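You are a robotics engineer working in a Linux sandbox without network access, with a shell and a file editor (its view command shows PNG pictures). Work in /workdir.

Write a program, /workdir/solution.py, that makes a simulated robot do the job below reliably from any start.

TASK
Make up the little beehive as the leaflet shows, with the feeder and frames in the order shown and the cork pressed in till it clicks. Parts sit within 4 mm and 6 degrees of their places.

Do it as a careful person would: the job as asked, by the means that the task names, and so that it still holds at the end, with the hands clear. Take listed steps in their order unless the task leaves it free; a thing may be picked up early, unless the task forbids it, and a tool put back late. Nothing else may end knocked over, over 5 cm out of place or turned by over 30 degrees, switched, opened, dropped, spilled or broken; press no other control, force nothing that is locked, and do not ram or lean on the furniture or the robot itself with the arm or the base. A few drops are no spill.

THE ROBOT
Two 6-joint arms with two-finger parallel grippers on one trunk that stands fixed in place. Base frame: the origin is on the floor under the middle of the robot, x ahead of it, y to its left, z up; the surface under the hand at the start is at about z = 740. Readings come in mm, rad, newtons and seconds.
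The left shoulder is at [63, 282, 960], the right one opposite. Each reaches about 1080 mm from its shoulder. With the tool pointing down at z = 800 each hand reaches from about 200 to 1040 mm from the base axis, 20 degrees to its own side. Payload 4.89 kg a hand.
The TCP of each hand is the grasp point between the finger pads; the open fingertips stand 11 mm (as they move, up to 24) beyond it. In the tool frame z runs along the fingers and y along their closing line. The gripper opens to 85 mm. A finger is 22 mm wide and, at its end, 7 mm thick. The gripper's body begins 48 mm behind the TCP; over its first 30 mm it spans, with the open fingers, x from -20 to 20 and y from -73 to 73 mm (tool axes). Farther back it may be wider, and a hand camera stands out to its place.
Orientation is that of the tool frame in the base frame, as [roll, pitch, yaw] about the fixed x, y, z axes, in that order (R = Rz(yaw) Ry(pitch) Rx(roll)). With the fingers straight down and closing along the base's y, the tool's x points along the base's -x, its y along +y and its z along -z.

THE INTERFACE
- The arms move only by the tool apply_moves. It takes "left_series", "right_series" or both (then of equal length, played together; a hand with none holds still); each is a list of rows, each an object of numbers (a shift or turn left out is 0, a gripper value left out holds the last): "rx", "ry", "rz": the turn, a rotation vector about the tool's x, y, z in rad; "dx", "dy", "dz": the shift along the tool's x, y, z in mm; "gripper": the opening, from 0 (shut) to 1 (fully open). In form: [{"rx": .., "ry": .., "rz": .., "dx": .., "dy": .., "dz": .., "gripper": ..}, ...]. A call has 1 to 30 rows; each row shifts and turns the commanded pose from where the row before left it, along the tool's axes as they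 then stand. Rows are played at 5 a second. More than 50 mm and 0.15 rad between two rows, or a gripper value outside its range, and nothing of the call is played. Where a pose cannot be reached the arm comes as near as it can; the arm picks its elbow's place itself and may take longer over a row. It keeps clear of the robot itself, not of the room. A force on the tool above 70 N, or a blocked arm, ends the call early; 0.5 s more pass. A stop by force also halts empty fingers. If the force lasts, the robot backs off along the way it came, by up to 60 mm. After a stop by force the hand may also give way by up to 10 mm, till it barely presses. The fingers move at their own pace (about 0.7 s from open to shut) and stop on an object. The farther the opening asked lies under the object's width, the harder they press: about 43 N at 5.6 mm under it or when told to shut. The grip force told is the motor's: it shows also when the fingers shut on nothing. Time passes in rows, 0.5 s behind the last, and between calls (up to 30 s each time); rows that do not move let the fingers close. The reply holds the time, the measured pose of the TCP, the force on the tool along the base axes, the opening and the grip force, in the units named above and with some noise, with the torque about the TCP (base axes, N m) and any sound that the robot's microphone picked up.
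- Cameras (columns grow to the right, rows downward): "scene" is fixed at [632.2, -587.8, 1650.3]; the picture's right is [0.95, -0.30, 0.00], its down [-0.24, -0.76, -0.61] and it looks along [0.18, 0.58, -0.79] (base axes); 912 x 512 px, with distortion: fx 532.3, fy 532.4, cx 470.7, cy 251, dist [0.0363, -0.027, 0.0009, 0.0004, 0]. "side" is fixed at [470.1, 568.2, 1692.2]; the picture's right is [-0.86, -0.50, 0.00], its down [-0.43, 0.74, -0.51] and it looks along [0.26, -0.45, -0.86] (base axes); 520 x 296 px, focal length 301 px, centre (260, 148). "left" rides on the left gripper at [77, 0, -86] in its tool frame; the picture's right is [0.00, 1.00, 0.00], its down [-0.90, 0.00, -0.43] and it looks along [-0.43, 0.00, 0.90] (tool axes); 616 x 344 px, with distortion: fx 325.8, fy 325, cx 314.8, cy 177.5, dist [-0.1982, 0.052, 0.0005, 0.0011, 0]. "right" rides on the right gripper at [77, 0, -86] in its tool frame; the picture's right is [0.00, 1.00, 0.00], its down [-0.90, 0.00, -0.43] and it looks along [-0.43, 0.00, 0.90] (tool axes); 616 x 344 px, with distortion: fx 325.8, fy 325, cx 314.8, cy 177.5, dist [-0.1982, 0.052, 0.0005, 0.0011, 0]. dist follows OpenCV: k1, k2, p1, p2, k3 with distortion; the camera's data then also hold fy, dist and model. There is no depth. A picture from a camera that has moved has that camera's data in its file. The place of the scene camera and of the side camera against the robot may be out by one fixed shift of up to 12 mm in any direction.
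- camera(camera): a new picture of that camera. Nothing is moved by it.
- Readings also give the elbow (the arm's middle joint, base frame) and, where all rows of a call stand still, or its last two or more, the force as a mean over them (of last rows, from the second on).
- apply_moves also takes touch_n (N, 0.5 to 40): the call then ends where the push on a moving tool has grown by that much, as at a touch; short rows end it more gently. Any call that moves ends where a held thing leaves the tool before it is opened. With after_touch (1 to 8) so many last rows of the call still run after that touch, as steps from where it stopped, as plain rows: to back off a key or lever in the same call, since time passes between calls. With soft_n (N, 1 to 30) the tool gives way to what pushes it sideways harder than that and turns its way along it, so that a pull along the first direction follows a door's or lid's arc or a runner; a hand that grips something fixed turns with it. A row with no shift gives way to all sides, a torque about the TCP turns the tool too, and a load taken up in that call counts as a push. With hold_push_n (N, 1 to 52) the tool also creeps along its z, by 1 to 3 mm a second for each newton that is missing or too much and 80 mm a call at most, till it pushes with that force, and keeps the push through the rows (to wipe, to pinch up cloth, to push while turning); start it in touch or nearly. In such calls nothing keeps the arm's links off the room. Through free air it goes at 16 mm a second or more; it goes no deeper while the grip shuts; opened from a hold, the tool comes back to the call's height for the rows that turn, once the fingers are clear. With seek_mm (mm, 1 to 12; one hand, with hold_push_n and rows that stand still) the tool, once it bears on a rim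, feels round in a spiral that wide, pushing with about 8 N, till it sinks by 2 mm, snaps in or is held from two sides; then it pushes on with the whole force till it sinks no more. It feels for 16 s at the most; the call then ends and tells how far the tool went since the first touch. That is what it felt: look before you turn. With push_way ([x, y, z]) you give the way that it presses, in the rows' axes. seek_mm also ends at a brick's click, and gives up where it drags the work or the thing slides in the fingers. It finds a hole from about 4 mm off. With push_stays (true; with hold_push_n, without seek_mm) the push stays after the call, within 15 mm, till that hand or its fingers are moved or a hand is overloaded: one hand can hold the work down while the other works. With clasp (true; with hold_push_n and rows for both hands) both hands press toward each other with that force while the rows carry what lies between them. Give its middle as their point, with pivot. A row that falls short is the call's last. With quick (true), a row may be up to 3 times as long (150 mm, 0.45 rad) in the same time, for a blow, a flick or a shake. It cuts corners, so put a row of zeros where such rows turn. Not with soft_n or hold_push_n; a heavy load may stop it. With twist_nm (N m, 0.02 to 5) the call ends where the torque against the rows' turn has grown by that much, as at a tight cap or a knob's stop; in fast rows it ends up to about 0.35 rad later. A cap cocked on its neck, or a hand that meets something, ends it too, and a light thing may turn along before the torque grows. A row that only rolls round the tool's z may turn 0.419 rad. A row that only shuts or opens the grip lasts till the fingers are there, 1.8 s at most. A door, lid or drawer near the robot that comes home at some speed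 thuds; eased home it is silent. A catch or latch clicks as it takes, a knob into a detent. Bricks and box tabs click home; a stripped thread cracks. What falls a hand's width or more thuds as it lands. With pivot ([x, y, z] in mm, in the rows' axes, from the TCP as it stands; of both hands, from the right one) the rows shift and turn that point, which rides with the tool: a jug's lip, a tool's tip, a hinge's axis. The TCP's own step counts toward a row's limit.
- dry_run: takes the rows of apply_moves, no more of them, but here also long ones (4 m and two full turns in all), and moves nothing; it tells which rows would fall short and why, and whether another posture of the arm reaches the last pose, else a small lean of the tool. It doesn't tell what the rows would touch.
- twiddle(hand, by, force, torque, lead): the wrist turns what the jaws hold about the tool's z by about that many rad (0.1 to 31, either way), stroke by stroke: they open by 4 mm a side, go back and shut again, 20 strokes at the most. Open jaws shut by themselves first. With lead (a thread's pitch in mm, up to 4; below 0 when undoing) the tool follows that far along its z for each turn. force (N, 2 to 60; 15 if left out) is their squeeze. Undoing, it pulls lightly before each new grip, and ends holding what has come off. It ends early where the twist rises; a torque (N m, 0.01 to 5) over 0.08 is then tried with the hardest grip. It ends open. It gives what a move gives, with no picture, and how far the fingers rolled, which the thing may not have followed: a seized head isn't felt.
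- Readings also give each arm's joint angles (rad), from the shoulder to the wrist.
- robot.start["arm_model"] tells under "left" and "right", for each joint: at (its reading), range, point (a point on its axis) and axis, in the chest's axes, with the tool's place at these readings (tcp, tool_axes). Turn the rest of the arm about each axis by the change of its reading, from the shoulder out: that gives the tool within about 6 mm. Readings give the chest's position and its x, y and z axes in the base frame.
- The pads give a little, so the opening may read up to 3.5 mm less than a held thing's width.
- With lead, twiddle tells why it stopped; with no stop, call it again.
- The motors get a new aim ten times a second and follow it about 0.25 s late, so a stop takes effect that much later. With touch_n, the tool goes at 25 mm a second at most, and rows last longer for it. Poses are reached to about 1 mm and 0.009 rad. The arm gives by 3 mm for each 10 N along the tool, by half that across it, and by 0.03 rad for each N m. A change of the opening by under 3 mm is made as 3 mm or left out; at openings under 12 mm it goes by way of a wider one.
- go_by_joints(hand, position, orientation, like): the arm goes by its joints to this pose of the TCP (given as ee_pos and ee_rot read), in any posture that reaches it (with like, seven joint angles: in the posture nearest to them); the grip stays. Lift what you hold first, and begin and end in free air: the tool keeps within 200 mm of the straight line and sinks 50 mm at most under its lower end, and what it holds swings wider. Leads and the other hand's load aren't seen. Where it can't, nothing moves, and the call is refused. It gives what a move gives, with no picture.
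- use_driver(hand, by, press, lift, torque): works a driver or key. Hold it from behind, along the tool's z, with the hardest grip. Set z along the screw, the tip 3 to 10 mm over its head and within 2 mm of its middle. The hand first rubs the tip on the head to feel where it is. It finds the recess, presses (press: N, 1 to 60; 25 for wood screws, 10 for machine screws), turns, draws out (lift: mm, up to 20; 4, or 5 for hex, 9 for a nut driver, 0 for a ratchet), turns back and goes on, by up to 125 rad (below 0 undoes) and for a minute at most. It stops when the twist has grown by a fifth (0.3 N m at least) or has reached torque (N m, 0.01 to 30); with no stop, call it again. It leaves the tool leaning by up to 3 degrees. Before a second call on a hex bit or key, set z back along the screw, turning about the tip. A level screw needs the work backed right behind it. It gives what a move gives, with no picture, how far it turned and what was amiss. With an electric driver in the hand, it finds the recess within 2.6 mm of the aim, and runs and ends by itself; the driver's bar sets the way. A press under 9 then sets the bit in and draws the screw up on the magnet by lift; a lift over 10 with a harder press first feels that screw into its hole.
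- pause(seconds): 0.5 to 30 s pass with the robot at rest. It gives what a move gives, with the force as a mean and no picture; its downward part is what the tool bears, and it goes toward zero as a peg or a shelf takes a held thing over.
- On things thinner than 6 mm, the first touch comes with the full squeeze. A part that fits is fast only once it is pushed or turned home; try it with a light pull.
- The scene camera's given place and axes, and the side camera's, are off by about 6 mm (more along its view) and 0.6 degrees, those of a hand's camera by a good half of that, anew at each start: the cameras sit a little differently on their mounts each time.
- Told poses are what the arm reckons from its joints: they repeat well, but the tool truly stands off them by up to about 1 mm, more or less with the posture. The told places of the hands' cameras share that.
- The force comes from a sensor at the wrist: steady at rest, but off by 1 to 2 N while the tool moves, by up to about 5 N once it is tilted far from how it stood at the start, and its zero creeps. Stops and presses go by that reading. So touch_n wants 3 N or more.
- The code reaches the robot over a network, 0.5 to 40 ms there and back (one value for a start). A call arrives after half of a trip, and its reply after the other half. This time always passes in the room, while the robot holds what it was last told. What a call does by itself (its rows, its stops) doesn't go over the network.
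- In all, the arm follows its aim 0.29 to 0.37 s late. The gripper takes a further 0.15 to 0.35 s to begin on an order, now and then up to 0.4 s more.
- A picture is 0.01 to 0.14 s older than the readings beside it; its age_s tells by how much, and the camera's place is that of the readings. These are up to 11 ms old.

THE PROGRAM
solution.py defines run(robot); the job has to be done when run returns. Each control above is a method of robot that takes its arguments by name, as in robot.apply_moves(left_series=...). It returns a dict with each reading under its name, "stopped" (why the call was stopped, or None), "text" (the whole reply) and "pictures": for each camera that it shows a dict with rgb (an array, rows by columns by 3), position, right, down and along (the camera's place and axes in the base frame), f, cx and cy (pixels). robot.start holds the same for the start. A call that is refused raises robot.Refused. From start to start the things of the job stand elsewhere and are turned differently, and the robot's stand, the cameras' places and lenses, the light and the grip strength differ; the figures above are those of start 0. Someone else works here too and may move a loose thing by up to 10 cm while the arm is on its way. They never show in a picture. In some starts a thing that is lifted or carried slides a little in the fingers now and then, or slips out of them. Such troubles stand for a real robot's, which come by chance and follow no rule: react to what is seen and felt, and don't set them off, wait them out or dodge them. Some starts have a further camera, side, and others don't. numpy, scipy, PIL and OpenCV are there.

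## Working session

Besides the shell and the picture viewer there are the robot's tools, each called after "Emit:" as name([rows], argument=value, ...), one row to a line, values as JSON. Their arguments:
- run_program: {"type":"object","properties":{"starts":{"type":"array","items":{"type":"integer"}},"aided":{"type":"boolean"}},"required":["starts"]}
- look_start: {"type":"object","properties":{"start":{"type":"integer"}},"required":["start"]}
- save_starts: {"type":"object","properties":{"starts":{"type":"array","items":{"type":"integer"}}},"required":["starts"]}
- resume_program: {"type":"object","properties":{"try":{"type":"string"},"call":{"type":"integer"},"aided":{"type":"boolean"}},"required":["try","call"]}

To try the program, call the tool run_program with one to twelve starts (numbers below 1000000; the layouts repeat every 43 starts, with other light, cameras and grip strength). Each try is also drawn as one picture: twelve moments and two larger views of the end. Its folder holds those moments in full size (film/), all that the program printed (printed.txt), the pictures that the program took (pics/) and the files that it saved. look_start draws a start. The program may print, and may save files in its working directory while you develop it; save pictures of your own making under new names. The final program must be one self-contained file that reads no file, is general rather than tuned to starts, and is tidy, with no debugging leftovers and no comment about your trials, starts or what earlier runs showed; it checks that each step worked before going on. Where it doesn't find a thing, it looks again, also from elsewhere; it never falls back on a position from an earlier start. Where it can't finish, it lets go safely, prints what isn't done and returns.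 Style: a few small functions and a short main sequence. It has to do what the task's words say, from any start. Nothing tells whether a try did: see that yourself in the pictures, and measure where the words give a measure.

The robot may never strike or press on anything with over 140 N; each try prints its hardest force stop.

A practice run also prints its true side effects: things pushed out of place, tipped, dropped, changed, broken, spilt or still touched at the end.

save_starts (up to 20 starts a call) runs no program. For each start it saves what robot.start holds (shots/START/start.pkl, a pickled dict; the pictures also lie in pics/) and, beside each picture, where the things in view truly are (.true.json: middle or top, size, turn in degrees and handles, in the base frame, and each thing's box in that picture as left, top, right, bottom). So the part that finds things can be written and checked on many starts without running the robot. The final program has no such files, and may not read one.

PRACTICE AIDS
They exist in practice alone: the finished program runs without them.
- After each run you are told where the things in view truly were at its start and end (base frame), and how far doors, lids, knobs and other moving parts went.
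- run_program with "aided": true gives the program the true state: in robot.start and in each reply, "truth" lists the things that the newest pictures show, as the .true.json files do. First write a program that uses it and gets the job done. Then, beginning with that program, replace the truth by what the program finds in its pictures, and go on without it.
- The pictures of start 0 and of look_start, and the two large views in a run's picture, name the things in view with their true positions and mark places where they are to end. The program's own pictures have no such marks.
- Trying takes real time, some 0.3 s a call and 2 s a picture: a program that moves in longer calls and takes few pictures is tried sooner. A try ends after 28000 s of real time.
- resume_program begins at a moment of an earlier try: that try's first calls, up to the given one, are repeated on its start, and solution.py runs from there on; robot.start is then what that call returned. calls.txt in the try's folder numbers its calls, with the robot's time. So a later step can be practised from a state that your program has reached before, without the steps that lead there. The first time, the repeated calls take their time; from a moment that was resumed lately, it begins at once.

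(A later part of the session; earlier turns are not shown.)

View /workdir/pics/a.png

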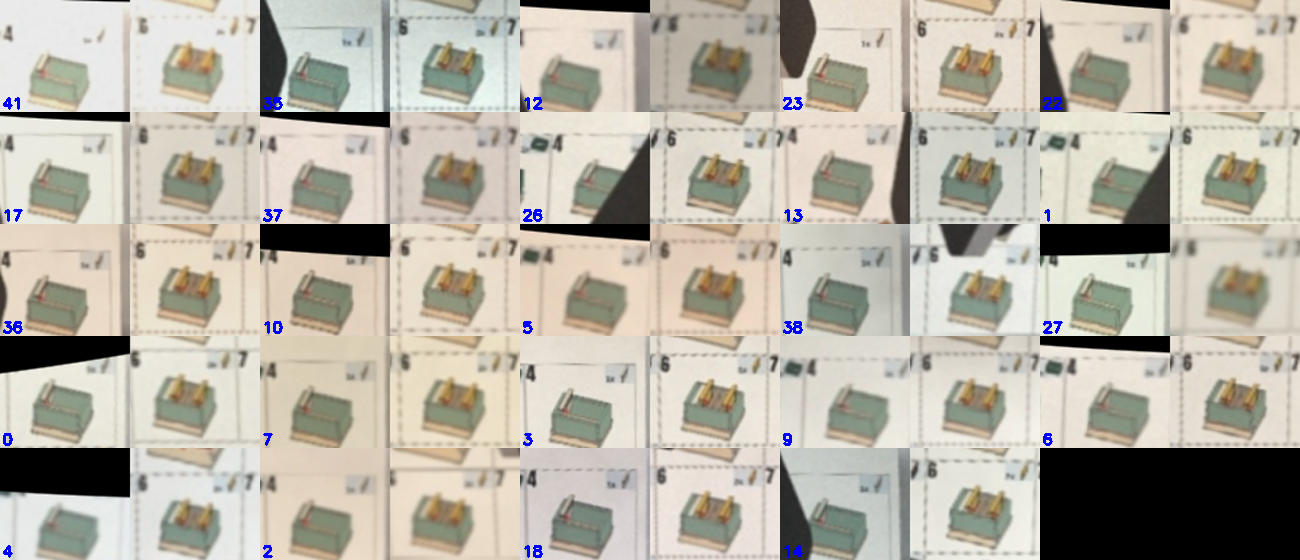

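```bash
cd /workdir && ls && wc -l src/*.py solution.py
```

```text
base0.py
base1.py
build.py
cal006.pkl
cal9.pkl
calib0.py
col9.pkl
collect_tail.py
dev.py
drop_true.pkl
e1.py
ed.py
fit0.pkl
fit0.py
geo.py
judge.py
kin0.py
leaf.pkl
lib0.py
models0.py
mont.py
mv.py
o1.txt
o2.txt
ov0.py
ov1.py
ov2.py
pics
runs
rv.py
shots
show.py
solution.py
src
src_ctx3
src_ctx5
src_ctx6
src_ctx7
start0
t1.py
t10.py
t11.py
t12.py
t13.py
t14.py
t15.py
t16.py
t17.py
t18.py
t19.py
t2.py
t20.py
t21.py
t22.py
t23.py
t24.py
t25.py
t26.py
t27.py
t28.py
t29.py
t3.py
t30.py
t31.py
t32.py
t33.py
t34.py
t35.py
t36.py
t37.py
t38.py
t39.py
t4.py
t40.py
t41.py
t5.py
t6.py
t7.py
t8.py
t9.py
t_.py
truth.py
vol.py
   186 src/a_geo.py
    47 src/b_parts.py
    37 src/c_steps.py
    95 src/d_arm.py
   182 src/e_see.py
   224 src/f_fit.py
    93 src/f_space.py
   403 src/g_plan.py
   114 src/h_hand.py
   205 src/i_bench.py
   306 src/j_job.py
    91 src/z_debug.py
    26 src/z_drop.py
    15 src/z_exp.py
  1983 solution.py
  4007 total
```

```bash
cd /workdir && for s in 78 109; do echo == $s; grep -E "PICK|STUCK|VERIFY|HUNT|hunted|inspect|DRY|left the tool| down|HEARD" runs/024_start$s/log.txt | cut -c1-220; done
```

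```text
== 78
[52 101s 169r] PICK entrance bar right final  cost 2.1 lean 0 hold [-40.    0.   26.9   0.  180.    0. ] lift [ 0.  0. 24.]
[79 142s 227r]  down [-0.3 -0.4  0.4 -0.1 -0.1  0.1]
[91 162s 248r] VERIFY entrance bar True 0.86 [-0.4  0.5 -0.   0.   0.   0.1] err[ 0.5 -0.6 -0. ] y-0.4 t0.0/0
[93 170s 259r] PICK body left final  cost 0.3 lean 0 hold [ -0.   75.  107.4   0.  180.    0. ] lift [ 0.  0. 24.]
[120 214s 329r]  down [ 0.6 -0.4  0.4 -0.3 -0.2  0.1]
[134 237s 361r] VERIFY body True 0.73 [-0.4  1.  -0.  -0.   0.   0.1] err[0.2 0.4 0.5] y-0.3 t0.0/0
[134 237s 363r] PICK feeder left aside rough cost 10.9 lean 26 hold [-21.2 -64.8  -1.1  84.4  58.9  44.9] lift [  0.   0. 120.]
[144 258s 394r] STUCK something was in the way score 0.73 in ['advance', 'carry_out', 'approach', 'creep']
[174 291s 444r] HUNT feeder [864.  78. 751.] views from 44
[210 359s 543r]  inspect feeder [50, 51, 52] 0.73 err[-0.2 -0.5 -0. ] y-15.8 t90.0/89 up [1. 0. 0.]
[210 359s 543r]  hunted feeder [863.  78. 751.] err[-0.2 -0.5 -0. ] y-15.8 t90.0/89
[212 366s 555r] PICK feeder left aside rough cost 11.0 lean 26 hold [ 21.2  64.8  -1.1 -84.4 -58.9  44.9] lift [  0.   0. 120.]
[222 386s 580r] STUCK something was in the way score 0.7 in ['advance', 'carry_out', 'approach', 'creep']
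[253 421s 634r] HUNT feeder [862.  79. 751.] views from 63
[289 491s 740r]  inspect feeder [69, 70, 71] 0.74 err[-0.  -0.5 -0. ] y-88.6 t90.0/89 up [1. 0. 0.]
[289 491s 740r]  hunted feeder [862.  77. 751.] err[-0.  -0.5 -0. ] y-88.6 t90.0/89
[291 498s 750r] PICK feeder left aside rough cost 11.3 lean 26 hold [ 21.2  64.8  -1.1  65.2 -93.5 -83.4] lift [  0.   0. 120.]
[320 557s 844r]  down [ 0.3  0.1  0.9 -0.1 -0.3 -0.1]
[337 590s 895r]  inspect feeder [77, 78, 79] 0.71 err[ 0.2 -0.9  1.9] y0.1 t0.6/0 up [-0.01  0.    1.  ]
[337 590s 896r] PICK feeder left final  cost 2.3 lean 1 hold [   0.    14.    13.2 -127.3 -127.3   -0. ] lift [ 0.  0. 24.]
[364 633s 975r]  down [-0.4 -0.2  1.5  0.1  0.4 -0.1]
[376 652s 1005r] VERIFY feeder True 0.75 [-0.5 -0.4  0.  -0.   0.  -0.1] err[ 0.9 -0.3  0.5] y-0.4 t0.0/0
[376 652s 1005r] PICK brood frame left final  cost 1.1 lean 0 hold [   0.    14.    13.2 -127.3 -127.3   -0. ] lift [  0.   0. 112.]
[403 697s 1087r]  down [-0.4 -0.2  0.9 -0.4 -0.1 -0.2]
[415 715s 1114r] VERIFY brood frame True 0.7 [-0.8  0.8  0.   0.  -0.   0.2] err[-1.1 -0.7  0.5] y-0.1 t0.0/0
[415 715s 1114r] PICK brood frame left final  cost 2.1 lean 0 hold [   0.    14.    13.2 -127.3 -127.3   -0. ] lift [  0.   0. 112.]
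[442 761s 1205r]  down [ 0.3 -0.2  0.2  0.  -0.3 -0.2]
[454 779s 1229r] VERIFY brood frame True 0.69 [ 0.4 -0.4  0.   0.   0.  -0.2] err[1.3 0.2 0.5] y-0.6 t0.0/0
[454 779s 1230r] PICK honey frame left final  cost 3.0 lean 0 hold [   0.    14.    13.2 -127.3 -127.3   -0. ] lift [  0.   0. 112.]
[481 826s 1314r]  down [-0.5 -0.1  0.2 -0.  -0.  -0.1]
[493 845s 1345r] VERIFY honey frame True 0.8 [-0.1 -0.2  0.   0.  -0.  -0.1] err[ 0.2 -0.1  0.5] y-0.4 t0.1/0
[493 845s 1345r] PICK honey frame left final  cost 2.3 lean 0 hold [   0.    14.    13.2 -127.3 -127.3   -0. ] lift [  0.   0. 112.]
[520 892s 1423r]  down [ 0.1 -0.  -0.2  0.1 -0.1 -0. ]
[532 911s 1455r] VERIFY honey frame True 0.78 [ 0.4 -0.1  0.  -0.  -0.   0.2] err[0.6 0.  0.5] y-0.1 t0.1/0
[534 919s 1466r] PICK crown board right final  cost 0.7 lean 0 hold [ -0.    0.   29.9   0.  180.    0. ] lift [ 0.  0. 24.]
[540 931s 1483r] STUCK the crown board had been moved score 0.68 in ['do_step', 'advance', 'carry_out', 'approach']
[568 961s 1529r] HUNT crown board [ 585. -442.  752.] views from 145
[599 1021s 1620r]  inspect crown board [151, 152, 153] 0.84 err[-0.2 -0.2  0.5] y-0.4 t0.0/0 up [ 0. -0.  1.]
[599 1021s 1620r]  hunted crown board [ 585. -442.  751.] err[-0.2 -0.2  0.5] y-0.4 t0.0/0
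[599 1021s 1620r] PICK crown board right final  cost 0.7 lean 0 hold [ -0.    0.   29.9 180.    0.    0. ] lift [ 0.  0. 56.]
[628 1069s 1711r]  down [ 0.3 -0.1  0.5  0.2  0.1  0.1]
[648 1104s 1766r] VERIFY crown board True 0.84 [-0.3 -0.4 -0.  -0.   0.   0.1] err[ 0.1 -0.1  0.6] y-0.2 t0.1/0
[648 1104s 1769r] PICK cork right final  cost 1.3 lean 0 hold [ -0.   -0.   37.9 -90.  155.9   0. ] lift [ 0.  0. 24.]
[670 1148s 1849r]   stop right row 13 : touch HEARD snap [620.2, -27.6, 944.1] [0.8, 0.5, 0.6] 31.6
[670 1148s 1849r]  down [-0.4  0.2  0.3 -0.1  0.  -0.3]
[686 1170s 1895r] VERIFY cork True 0.73 [ 0.3  0.4 -0.   0.  -0.   0.1] err[ 0.9 -0.3  0.3] y14.9 t0.1/0
[686 1170s 1896r] PICK roof right final  cost 0.4 lean 0 hold [ -0.    0.   91.3   0.  180.    0. ] lift [ 0.  0. 24.]
[715 1226s 2003r]  down [-0.4 -0.2 -0.  -0.3  0.1 -0.3]
[735 1262s 2061r] VERIFY roof True 0.79 [ 0.   1.6 -0.   0.   0.  -0.4] err[0.4 0.2 0. ] y0.1 t0.1/0
== 109
[53 104s 195r] PICK entrance bar right final  cost 3.0 lean 0 hold [-62.    0.   26.9   0.  180.    0. ] lift [ 0.  0. 40.]
[80 148s 274r]  down [-0.   0.6  0.2  0.3 -0.1  0.1]
[92 166s 301r] VERIFY entrance bar True 0.85 [-1.1  1.4  0.  -0.   0.   0.2] err[-1.   0.8  0. ] y-0.4 t0.0/0
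[94 174s 311r] PICK body left final  cost 0.3 lean 0 hold [ -0.   75.  107.4   0.  180.    0. ] lift [ 0.  0. 24.]
[123 219s 398r]  down [-0.   0.4  0.3 -0.1  0.  -0.2]
[135 238s 428r] VERIFY body True 0.75 [-1.3  1.6  0.   0.   0.  -0.8] err[-1.8  1.3  0.5] y0.2 t0.0/0
[138 247s 437r] PICK feeder right aside rough cost 5.1 lean 0 hold [-16.9 -73.   -5.   69.3  69.3  69.3] lift [ 0.  0. 24.]
[162 295s 519r]  down [ 0.3 -0.1  1.7  0.2 -0.2 -0.1]
[177 324s 555r]  inspect feeder [39, 40, 41] 0.72 err[-1.3  1.   2. ] y0.3 t0.2/0 up [-0.  0.  1.]
[177 324s 555r] PICK feeder right final  cost 2.2 lean 0 hold [   0.    14.    13.2 -127.3 -127.3   -0. ] lift [ 0.  0. 24.]
[204 368s 635r]  down [-0.7  0.1  2.1 -0.   0.1  0.1]
[216 388s 669r] VERIFY feeder True 0.66 [-0.1 -0.8  0.  -0.   0.  -0. ] err[0.2 0.9 0.4] y0.1 t0.1/0
[218 395s 678r] PICK brood frame left final  cost 1.2 lean 0 hold [   0.    14.    13.2 -127.3 -127.3   -0. ] lift [  0.   0. 112.]
[245 442s 770r]  down [-0.   0.   1.6  0.5 -0.1 -0.1]
[257 459s 798r] VERIFY brood frame True 0.78 [ 0.1  0.1  0.  -0.  -0.  -0.1] err[-0.6  1.4  0.5] y0.0 t0.1/0
[257 459s 799r] PICK brood frame left final  cost 2.6 lean 0 hold [   0.    14.    13.2 -127.3 -127.3   -0. ] lift [  0.   0. 112.]
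[284 508s 886r]  down [-0.1  0.1  2.6 -0.2 -0.2  0.2]
[298 531s 921r] VERIFY brood frame True 0.84 [-0.2  0.2 -0.  -0.   0.   0.1] err[-0.7  1.4  0.5] y0.2 t0.1/0
[298 531s 922r] PICK honey frame left final  cost 2.6 lean 0 hold [   0.    14.    13.2 -127.3 -127.3   -0. ] lift [  0.   0. 112.]
[325 583s 1015r]  down [ 0.2  0.2  0.2 -0.2 -0.1  0.2]
[339 608s 1052r] VERIFY honey frame True 0.86 [0.  0.3 0.  0.  0.  0.1] err[-0.7  0.6  0.5] y0.2 t0.1/0
[339 608s 1053r] PICK honey frame left final  cost 2.3 lean 0 hold [   0.    14.    13.2 -127.3 -127.3   -0. ] lift [  0.   0. 112.]
[366 657s 1139r]  down [ 0.2 -0.1  1.3  0.2  0.2  0.1]
[378 673s 1165r] VERIFY honey frame True 0.85 [ 0.2 -0.4  0.  -0.  -0.   0.1] err[-0.9  0.9  0.6] y0.3 t0.1/0
[378 673s 1165r] PICK crown board left final  cost 1.0 lean 0 hold [ -0.    0.   29.9   0.  180.    0. ] lift [ 0.  0. 24.]
[405 719s 1252r]  down [-0.1  0.2  0.4 -0.1  0.1  0.2]
[422 747s 1301r] VERIFY crown board True 0.83 [ 0.4  0.2 -0.   0.   0.   0.4] err[-0.8  1.4  0.6] y0.3 t0.1/0
[422 747s 1303r] PICK cork right final  cost 1.0 lean 0 hold [ -0.   -0.   37.9 -90.  155.9   0. ] lift [ 0.  0. 24.]
[444 788s 1372r]   stop right row 13 : touch HEARD snap [572.2, -104.8, 944.3] [-1.4, -0.3, -0.8] 31.6
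[444 788s 1372r]  down [ 0.4  0.5  0.2  0.3 -0.1 -0.2]
[460 810s 1415r] VERIFY cork True 0.67 [ 0.4  0.7  0.   0.   0.  -0.2] err[-0.6  1.   0.4] y81.1 t0.1/0
[460 810s 1416r] PICK roof right final  cost 0.4 lean 0 hold [ -0.    0.   91.3   0.  180.    0. ] lift [ 0.  0. 24.]
[475 837s 1462r]   stop right row 7 : the held thing left the tool; the commanded pose is now the measured one  [724.6, -375.3, 918.2] [-1.3, -0.2, 0.8] 0.0
[475 837s 1462r] STUCK the arm was stopped on its way score 0.87 in ['seat', 'hover', 'carry', 'travel']
[505 870s 1515r] HUNT roof [ 724. -375.  868.] views from 128
[534 925s 1593r]  inspect roof [134, 135, 136] 0.83 err[-1.1  0.9  0. ] y-0.4 t0.0/0 up [-0. -0.  1.]
[534 925s 1593r]  hunted roof [ 724. -374.  782.] err[-1.1  0.9  0. ] y-0.4 t0.0/0
[534 925s 1593r] PICK roof right final  cost 0.4 lean 0 hold [ -0.    0.   91.3 180.    0.    0. ] lift [ 0.  0. 24.]
[565 983s 1703r]  down [ 0.3 -0.6 -0.1 -0.1  0.1  0.2]
[584 1016s 1766r] VERIFY roof True 0.84 [-0.6  0.5  0.  -0.  -0.   0.2] err[-0.7  0.6  0.1] y0.0 t0.1/0
```

```bash
cd /workdir && cat src/a_geo.py src/b_parts.py src/c_steps.py src/d_arm.py
```

```text
"""Builds the little beehive of the leaflet, part by part, guided by the two hand cameras.

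Every part is a small solid model. It is found by matching that model's edges and colours in
the pictures, taken by a grasp that is checked for reach and room, looked at in the hand, set
down by touch and then checked in its place. Lengths are in mm, angles in degrees, and poses
are 4 x 4 matrices in the base frame.
"""
from contextlib import suppress
from copy import copy
from functools import cached_property, lru_cache, partial
from itertools import islice, product, tee
from typing import Callable, NamedTuple

import cv2
import numpy as np
from numpy.linalg import inv, norm
from scipy.spatial import ConvexHull
from scipy.spatial.transform import Rotation

TABLE = 740.0
UP = np.array([0.0, 0.0, 1.0])


# ---------------------------------------------------------------- poses and solids

def pose(p=(0, 0, 0), rx=0, ry=0, rz=0):
    T = np.eye(4)
    T[:3, :3] = Rotation.from_euler("xyz", [rx, ry, rz], degrees=True).as_matrix()
    T[:3, 3] = p
    return T


def twist(x):
    """The pose of a shift and a rotation vector (rad)."""
    T = np.eye(4)
    T[:3, :3] = cv2.Rodrigues(np.array(x[3:], float))[0]
    T[:3, 3] = x[:3]
    return T


def untwist(T):
    return np.r_[T[:3, 3], Rotation.from_matrix(T[:3, :3]).as_rotvec()]


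def apply(T, points):
    return np.asarray(points, float) @ T[:3, :3].T + T[:3, 3]


def shifted(T, step):
    return twist(np.r_[step, 0, 0, 0]) @ T


def unit(v):
    return v / (norm(v, axis=-1, keepdims=True) + 1e-12)


def angle(a, b):
    return np.degrees(np.arccos(np.clip(a @ b, -1, 1)))


def upright(T):
    return angle(T[:3, 2], UP) < 10


def heading(v):
    return np.degrees(np.arctan2(v[1], v[0]))


def swing(a, b):
    """The least turn that takes the direction a to b."""
    return twist(np.r_[0, 0, 0, unit(np.cross(a, b)) * np.radians(angle(a, b))])


def span(s):
    return (-s, s) if np.isscalar(s) else s


def box(x, y, z):
    return np.array(list(product(span(x), span(y), span(z))), float)


def disc(radius, z, sides=24):
    turns = (np.arange(sides) + 0.5) * 2 * np.pi / sides
    return np.array([(radius * np.cos(a), radius * np.sin(a), h) for a in turns for h in z])


def ring(inner, outer, z):
    rims = [disc(radius, z).reshape(24, 2, 3) for radius in (inner, outer)]
    return [np.vstack([*rims[0][[k - 2, k]], *rims[1][[k - 2, k - 1, k]]]) for k in range(0, 24, 2)]


def along_x(x, outline):
    return np.array([(end, y, z) for end in span(x) for y, z in outline], float)


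def along_y(y, outline):
    return along_x(y, outline)[:, [1, 0, 2]]


def mirror(axis, *solids):
    return [*solids, *(s * np.where(np.arange(3) == axis, -1, 1) for s in solids)]


def hull_edges(corners, hull):
    """Points along a convex solid's edges, each with its direction and its two face normals."""
    for i, neighbours in enumerate(hull.neighbors):
        for j in neighbours[neighbours > i]:
            n, m = hull.equations[[i, j], :3]
            if n @ m < 0.999:
                a, b = corners[np.intersect1d(hull.simplices[i], hull.simplices[j])]
                count = int(norm(b - a) / 4) + 1
                for t in (np.arange(count) + 0.5) / count:
                    yield a + (b - a) * t, unit(b - a), n, m


def hull_skin(corners, hull):
    """Points spread over a convex solid's faces, each with its normal."""
    for (a, b, c), plane in zip(corners[hull.simplices], hull.equations):
        for k in range(int(norm(np.cross(b - a, c - a)) / 130) + 1):
            s, t = (0.33 + 0.7549 * k) % 1, (0.33 + 0.5698 * k) % 1
            s, t = (s, t) if s + t < 1 else (1 - s, 1 - t)
            yield a + s * (b - a) + t * (c - a), plane[:3]


class Shape:
    """A union of convex solids, given as lists of corner arrays under their colours."""

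    def __init__(self, **solids):
        self.solids = solids
        planes, edges, skin, colours = [], [], [], []
        for colour, group in solids.items():
            for corners in group:
                hull = ConvexHull(corners)
                planes.append(np.unique(hull.equations.round(4), axis=0))
                edges += hull_edges(corners, hull)
                skin += hull_skin(corners, hull)
                colours += [colour] * (len(skin) - len(colours))
        self.first = np.cumsum([0] + [len(p) for p in planes[:-1]])
        self.planes = np.vstack(planes)
        edges, skin = np.array(edges), np.array(skin)
        p, _, n, m = edges.transpose(1, 0, 2)
        outer = np.ones(len(edges), bool)
        for a, b in ((n, m), (m, n)):
            past = unit(b - a * np.sum(a * b, 1, keepdims=True))
            outer &= (self.distance(p + 0.4 * a) > 0.2) & (self.distance(p + 0.4 * past - 0.1 * a) > 0)
        bare = self.distance(skin[:, 0] + 0.4 * skin[:, 1]) > 0.2
        self.edges, self.skin, self.colours = edges[outer], skin[bare], np.array(colours)[bare]
        every = [corners for group in solids.values() for corners in group]
        self.points = np.vstack([self.edges[:, 0], self.skin[::3, 0], *(corners.mean(0) for corners in every)])
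        self.corners = np.vstack(every)
        self.low, self.high = self.corners.min(0), self.corners.max(0)
        self.middle = (self.low + self.high) / 2
        self.radius = norm(self.corners - self.middle, axis=1).max()

    def distance(self, points):
        """How far at least each point lies outside the shape; negative inside."""
        heights = self.planes[:, :3] @ points.T + self.planes[:, 3:]
        return np.maximum.reduceat(heights, self.first).min(0)

    def nearest(self, points, most):
        """The least distance of the points, if it is under the given one."""
        points = points[(np.maximum(self.low - points, points - self.high) < max(most, 0)).all(1)]
        return self.distance(points).min(initial=most)

    def hides(self, eye, points):
        """Which of the points the shape hides from the eye."""
        rates = self.planes[:, :3] @ (points - eye).T
        hits = -(self.planes[:, :3] @ eye + self.planes[:, 3])[:, None] / np.where(rates == 0, 1e-9, rates)
        enter = np.maximum.reduceat(np.where(rates < 0, hits, 0), self.first)
        leave = np.minimum.reduceat(np.where(rates >= 0, hits, 9), self.first)
        mm = 1 / norm(points - eye, axis=1)
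        return ((enter < leave - 0.3 * mm) & (enter < 1 - mm)).any(0)

    def seen_edges(self, eye):
        p, _, n, m = self.edges.transpose(1, 0, 2)
        a, b = np.sum(n * (eye - p), 1) > 0, np.sum(m * (eye - p), 1) > 0
        edges = self.edges[(a != b) | (a & b & (np.sum(n * m, 1) < 0.8))]
        return edges[~self.hides(eye, edges[:, 0])]

    def seen_skin(self, eye, up):
        """The points of the upper faces that the eye sees, and their colours."""
        points, normals = self.skin.transpose(1, 0, 2)
        facing = np.flatnonzero((np.sum(normals * unit(eye - points), 1) > 0.3) & (normals @ up > 0.5))
        facing = facing[::len(facing) // 300 + 1]
        seen = facing[~self.hides(eye, points[facing])]
        return points[seen], self.colours[seen]


# ---------------------------------------------------------------- the parts
# The hive's x runs along its long side and its entrance faces -y. A frame's origin is the
# middle of its top; that of every other part is the middle of its underside.

def guide(d, foot):
    """The outlines of a flared corner guide that stands d from the floor's middle."""
    return ([(d, foot), (d + 2, foot), (d + 2, 42), (d, 42)],
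            [(d, 42), (d + 2, 42), (d + 5.8, 52), (d + 4, 52)])


def teeth(pitch, y, foot, half, top):
    outline = [(-half, foot), (half, foot), (half, foot + 4.5), (half - 3, top), (3 - half, top), (-half, foot + 4.5)]
    return mirror(1, *(along_y(y, outline) + (pitch * k, 0, 0) for k in np.arange(-2.5, 3)))


def frame(wood, comb):
    return Shape(**{wood: [box(10, 74, (-10, 0))], comb: [box(9, 60, (-96, -10))]})


FLOOR = Shape(
    pine=[box(117, (-122, 82), (13, 24)), box(103, (68, 82), (24, 40)),
          *mirror(0, box((103, 117), 82, (24, 40)), box((91, 103), (-67, -60), (24, 34)),
                  box((101, 117), (-122, 82), (0, 13)))],
    steel=mirror(0, *mirror(1, *(along_y((60, 82), o) for o in guide(118, 15)),
                            *(along_x((104, 118), o) for o in guide(83, 24)))))
BAR = Shape(red=[box(102, 7, (6, 15.5)), *mirror(0, box((25, 102), 7, (0, 6)))])
BODY = Shape(
    green=[*mirror(0, box((103, 117), 82, (0, 115))),
           *mirror(1, box(103, (68, 82), (0, 102)), box(103, (75, 82), (102, 115)))],
    steel=teeth(38, (68, 75), 102, 7.5, 111))
FEEDER = Shape(white=[box(10, 74, (-10, 0)), box(11, 57.5, (-94.5, -26)), *mirror(1, box(10, (53, 57.5), (-26, -10)))])
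BROOD, HONEY = frame("brown", "brood"), frame("yellow", "honey")
FRAMES = FEEDER, BROOD, HONEY
CROWN = Shape(pine=[box(117, 82, (0, 6)), *ring(12.6, 22, (6, 23)), *mirror(0, box((105, 117), 82, (6, 20))),
                    *mirror(1, box(105, (70, 82), (6, 20)))])
CORK = Shape(cork=[np.vstack([disc(9.5, [0]), disc(11.8, (3, 12.3))]), np.vstack([disc(15.9, (12.3, 25)), disc(13.8, [26.5])])])
ROOF = Shape(
    grey=[*mirror(0, along_x((122, 128), [(-93.5, 0), (93.5, 0), (93.5, 34.5), (0, 64), (-93.5, 34.5)])),
          *mirror(1, box(122, (87.5, 93.5), (0, 34.5)), along_x(134, [(0, 64), (0, 68), (100, 36.5), (100, 32.5)]))],
    green=[box(134, 9, (64, 83))])
LIDS = CROWN, ROOF
HOLDER = Shape(pine=[*mirror(0, box((116, 128), 82, (0, 98))), *mirror(1, box(116, (66, 82), (80, 98)), box(116, (70, 82), (2, 19.5))),
                     *teeth(44, (65, 76), 98, 10.2, 106.5)])
BULK = Shape(green=[box(120, 85, (0, 177))])
LEAFLET = Shape(white=[along_x(210, [(0, 0), (188, 264), (193, 260), (193, 0)])])


# ---------------------------------------------------------------- the leaflet's steps

class Step(NamedTuple):
    """A part and its place on an earlier part; -x is left as seen from the entrance. From the entry height on, it fits closely."""
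    name: str
    shape: Shape
    base: Shape
    place: tuple
    entry: float

    def goals(self, hive):
        return [hive.pose @ hive.seats[self.base] @ pose(self.place, rz=turn)
                for turn in range(0, 360, 30 if self.shape is CORK else 180)]

    def nearest(self, hive, part):
        return min(self.goals(hive), key=lambda goal: norm(goal - part.pose))

    def miss(self, hive, part):
        return misfit(self.shape, part.pose, self.nearest(hive, part))

    def holds(self, hive, part):
        """Whether the part sits well. No guides centre a lid, so that is trued up once unless it is nearly exact."""
        return self.miss(hive, part) < (1.8 if self.shape in LIDS and not part.trued else 2.8)


STEPS = [Step("entrance bar", BAR, FLOOR, (0, -76.2, 24), 16),
         Step("body", BODY, FLOOR, (0, 0, 40), 13),
         Step("feeder", FEEDER, BODY, (-76, 0, 112), 13),
         Step("brood frame", BROOD, BODY, (0, 0, 112), 13),
         Step("brood frame", BROOD, BODY, (38, 0, 112), 13),
         Step("honey frame", HONEY, BODY, (-38, 0, 112), 13),
         Step("honey frame", HONEY, BODY, (76, 0, 112), 13),
         Step("crown board", CROWN, BODY, (0, 0, 115), 4),
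         Step("cork", CORK, CROWN, (0, 0, 11), 12),
         Step("roof", ROOF, BODY, (0, 0, 107), 46)]


# ---------------------------------------------------------------- the arms

SIDE = {"left": 1, "right": -1}
DOWN = pose(ry=180)
PADS = pose((0, 0, 15))
CAMERA, SIGHT = np.array([77.0, 0.0, -86.0]), np.array([-0.24, 0, 0.97])
UPPER_ARM, FOREARM = 425.0, 392.0


def arm_base(hand):
    return np.array([60.0, 420.0 * SIDE[hand], 960.0])


def fingertip(opening):
    """How far the fingertips stand beyond the TCP."""
    return np.sqrt(57.15 ** 2 - (opening / 2 - 5.2) ** 2) - 32.7


@lru_cache(maxsize=None)
def gripper(opening):
    h, tip = opening / 2, fingertip(opening)
    knee = -70 - 0.2 * opening
    links = [(h + 2, tip - 38), (h + 16, tip - 38), (h + 32, tip - 46), (69, knee + 3), (66, knee - 8), (6, -80)]
    return Shape(black=[
        *mirror(1, box(11, (h, h + 7.5), (tip - 38, tip)), box(7.5, (h + 7.5, h + 14), (tip - 38, tip - 6.5)),
                along_x(18, links)),
        box(20, 40, (-100, -48)), disc(39, (-170, -98), 8), box((-56, -30), 18, (-122, -82)),
        box((38, 99), 17, (-126, -88))])


class Posture:
    """The arm's stand for a tool pose: its spare reach, wrist roll and link places."""

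    def __init__(self, hand, T):
        base, z = arm_base(hand), T[:3, 2]
        hub = T[:3, 3] - 242 * z
        away = hub - base
        self.bearing = heading(away) + SIDE[hand] * np.degrees(np.arcsin(min(1, 134 / norm(away[:2]))))
        self.ahead = np.array([np.cos(np.radians(self.bearing)), np.sin(np.radians(self.bearing)), 0])
        across = np.array([-self.ahead[1], self.ahead[0], 0])
        out = unit(np.cross(z, across))
        wrist = hub - 100 * out
        end = wrist + 134 * SIDE[hand] * across
        stretch = norm(end - base)
        self.spare = UPPER_ARM + FOREARM - stretch
        self.roll = heading([-T[:3, 0] @ out, T[:3, 1] @ out])
        clear_of_itself = stretch > 230 and SIDE[hand] * self.bearing > -54 and -0.9 < SIDE[hand] * z @ across < 0.68
        self.fine = self.spare > 4 and abs(self.roll) < 169 and clear_of_itself
        self.strain = max(0, abs(self.roll) - 140) / 15 + max(0, abs(z @ across) - 0.7) * 15
        line = (end - base) / stretch
        along = min(UPPER_ARM, (stretch ** 2 + UPPER_ARM ** 2 - FOREARM ** 2) / (2 * stretch))
        elbow = base + along * line + np.sqrt(UPPER_ARM ** 2 - along ** 2) * np.cross(line, across)
        self.links = np.vstack([np.linspace(hub + 60 * z, hub - 25 * z, 3), np.linspace(hub, wrist - 25 * out, 4),
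                                np.linspace(wrist, end, 4), np.linspace(end, elbow, 10)])


def tool_pose(p, yaw, z=-UP):
    return shifted(swing(-UP, z) @ pose(rz=yaw) @ DOWN, p)


def rest_pose(hand):
    return tool_pose((380, 540 * SIDE[hand], 1120), 0)


def view_pose(target, distance, bearing, slant):
    """The tool pose from which the hand's camera sees the target, clear of the fingers."""
    line, T = apply(pose(ry=-slant, rz=bearing), -UP), tool_pose((0, 0, 0), bearing)
    T = swing(apply(T, unit(SIGHT)), line) @ T
    return shifted(T, target - distance * line - apply(T, CAMERA))


def tool_yaw(hand, T):
    """The tool's yaw, in the turn that the wrist's roll allows."""
    posture = Posture(hand, T)
    near = posture.bearing - posture.roll
    yaw = heading((inv(swing(-UP, T[:3, 2])) @ T @ DOWN)[:2, 0])
    return near + (yaw - near + 180) % 360 - 180


def between(hand, A, B, step=32, about=(0, 0, 0)):
    """The poses that lead smoothly from A to B, one a row. The tool's point about goes straight."""
    a, b, p, q = tool_yaw(hand, A), tool_yaw(hand, B), apply(A, about), apply(B, about)
    turn = abs(b - a) + angle(A[:3, 2], B[:3, 2])
    count = int(max((norm(q - p) + np.radians(turn) * norm(about)) / step, turn / min(5.5, step / 3))) + 1
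    shares = np.arange(1, count + 1) / count
    shares -= 0.4 * np.sin(2 * np.pi * shares) / (2 * np.pi)
    return [tool_pose((1 - t) * p + t * q, (1 - t) * a + t * b, unit((1 - t) * A[:3, 2] + t * B[:3, 2])) @ pose(np.negative(about))
            for t in shares]


def through(hand, stops, step=32, load=None):
    about = apply(inv(load.hold), load.shape.middle) if load else (0, 0, 0)
    return [T for A, B in zip(stops, stops[1:]) for T in between(hand, A, B, step, about)]
```

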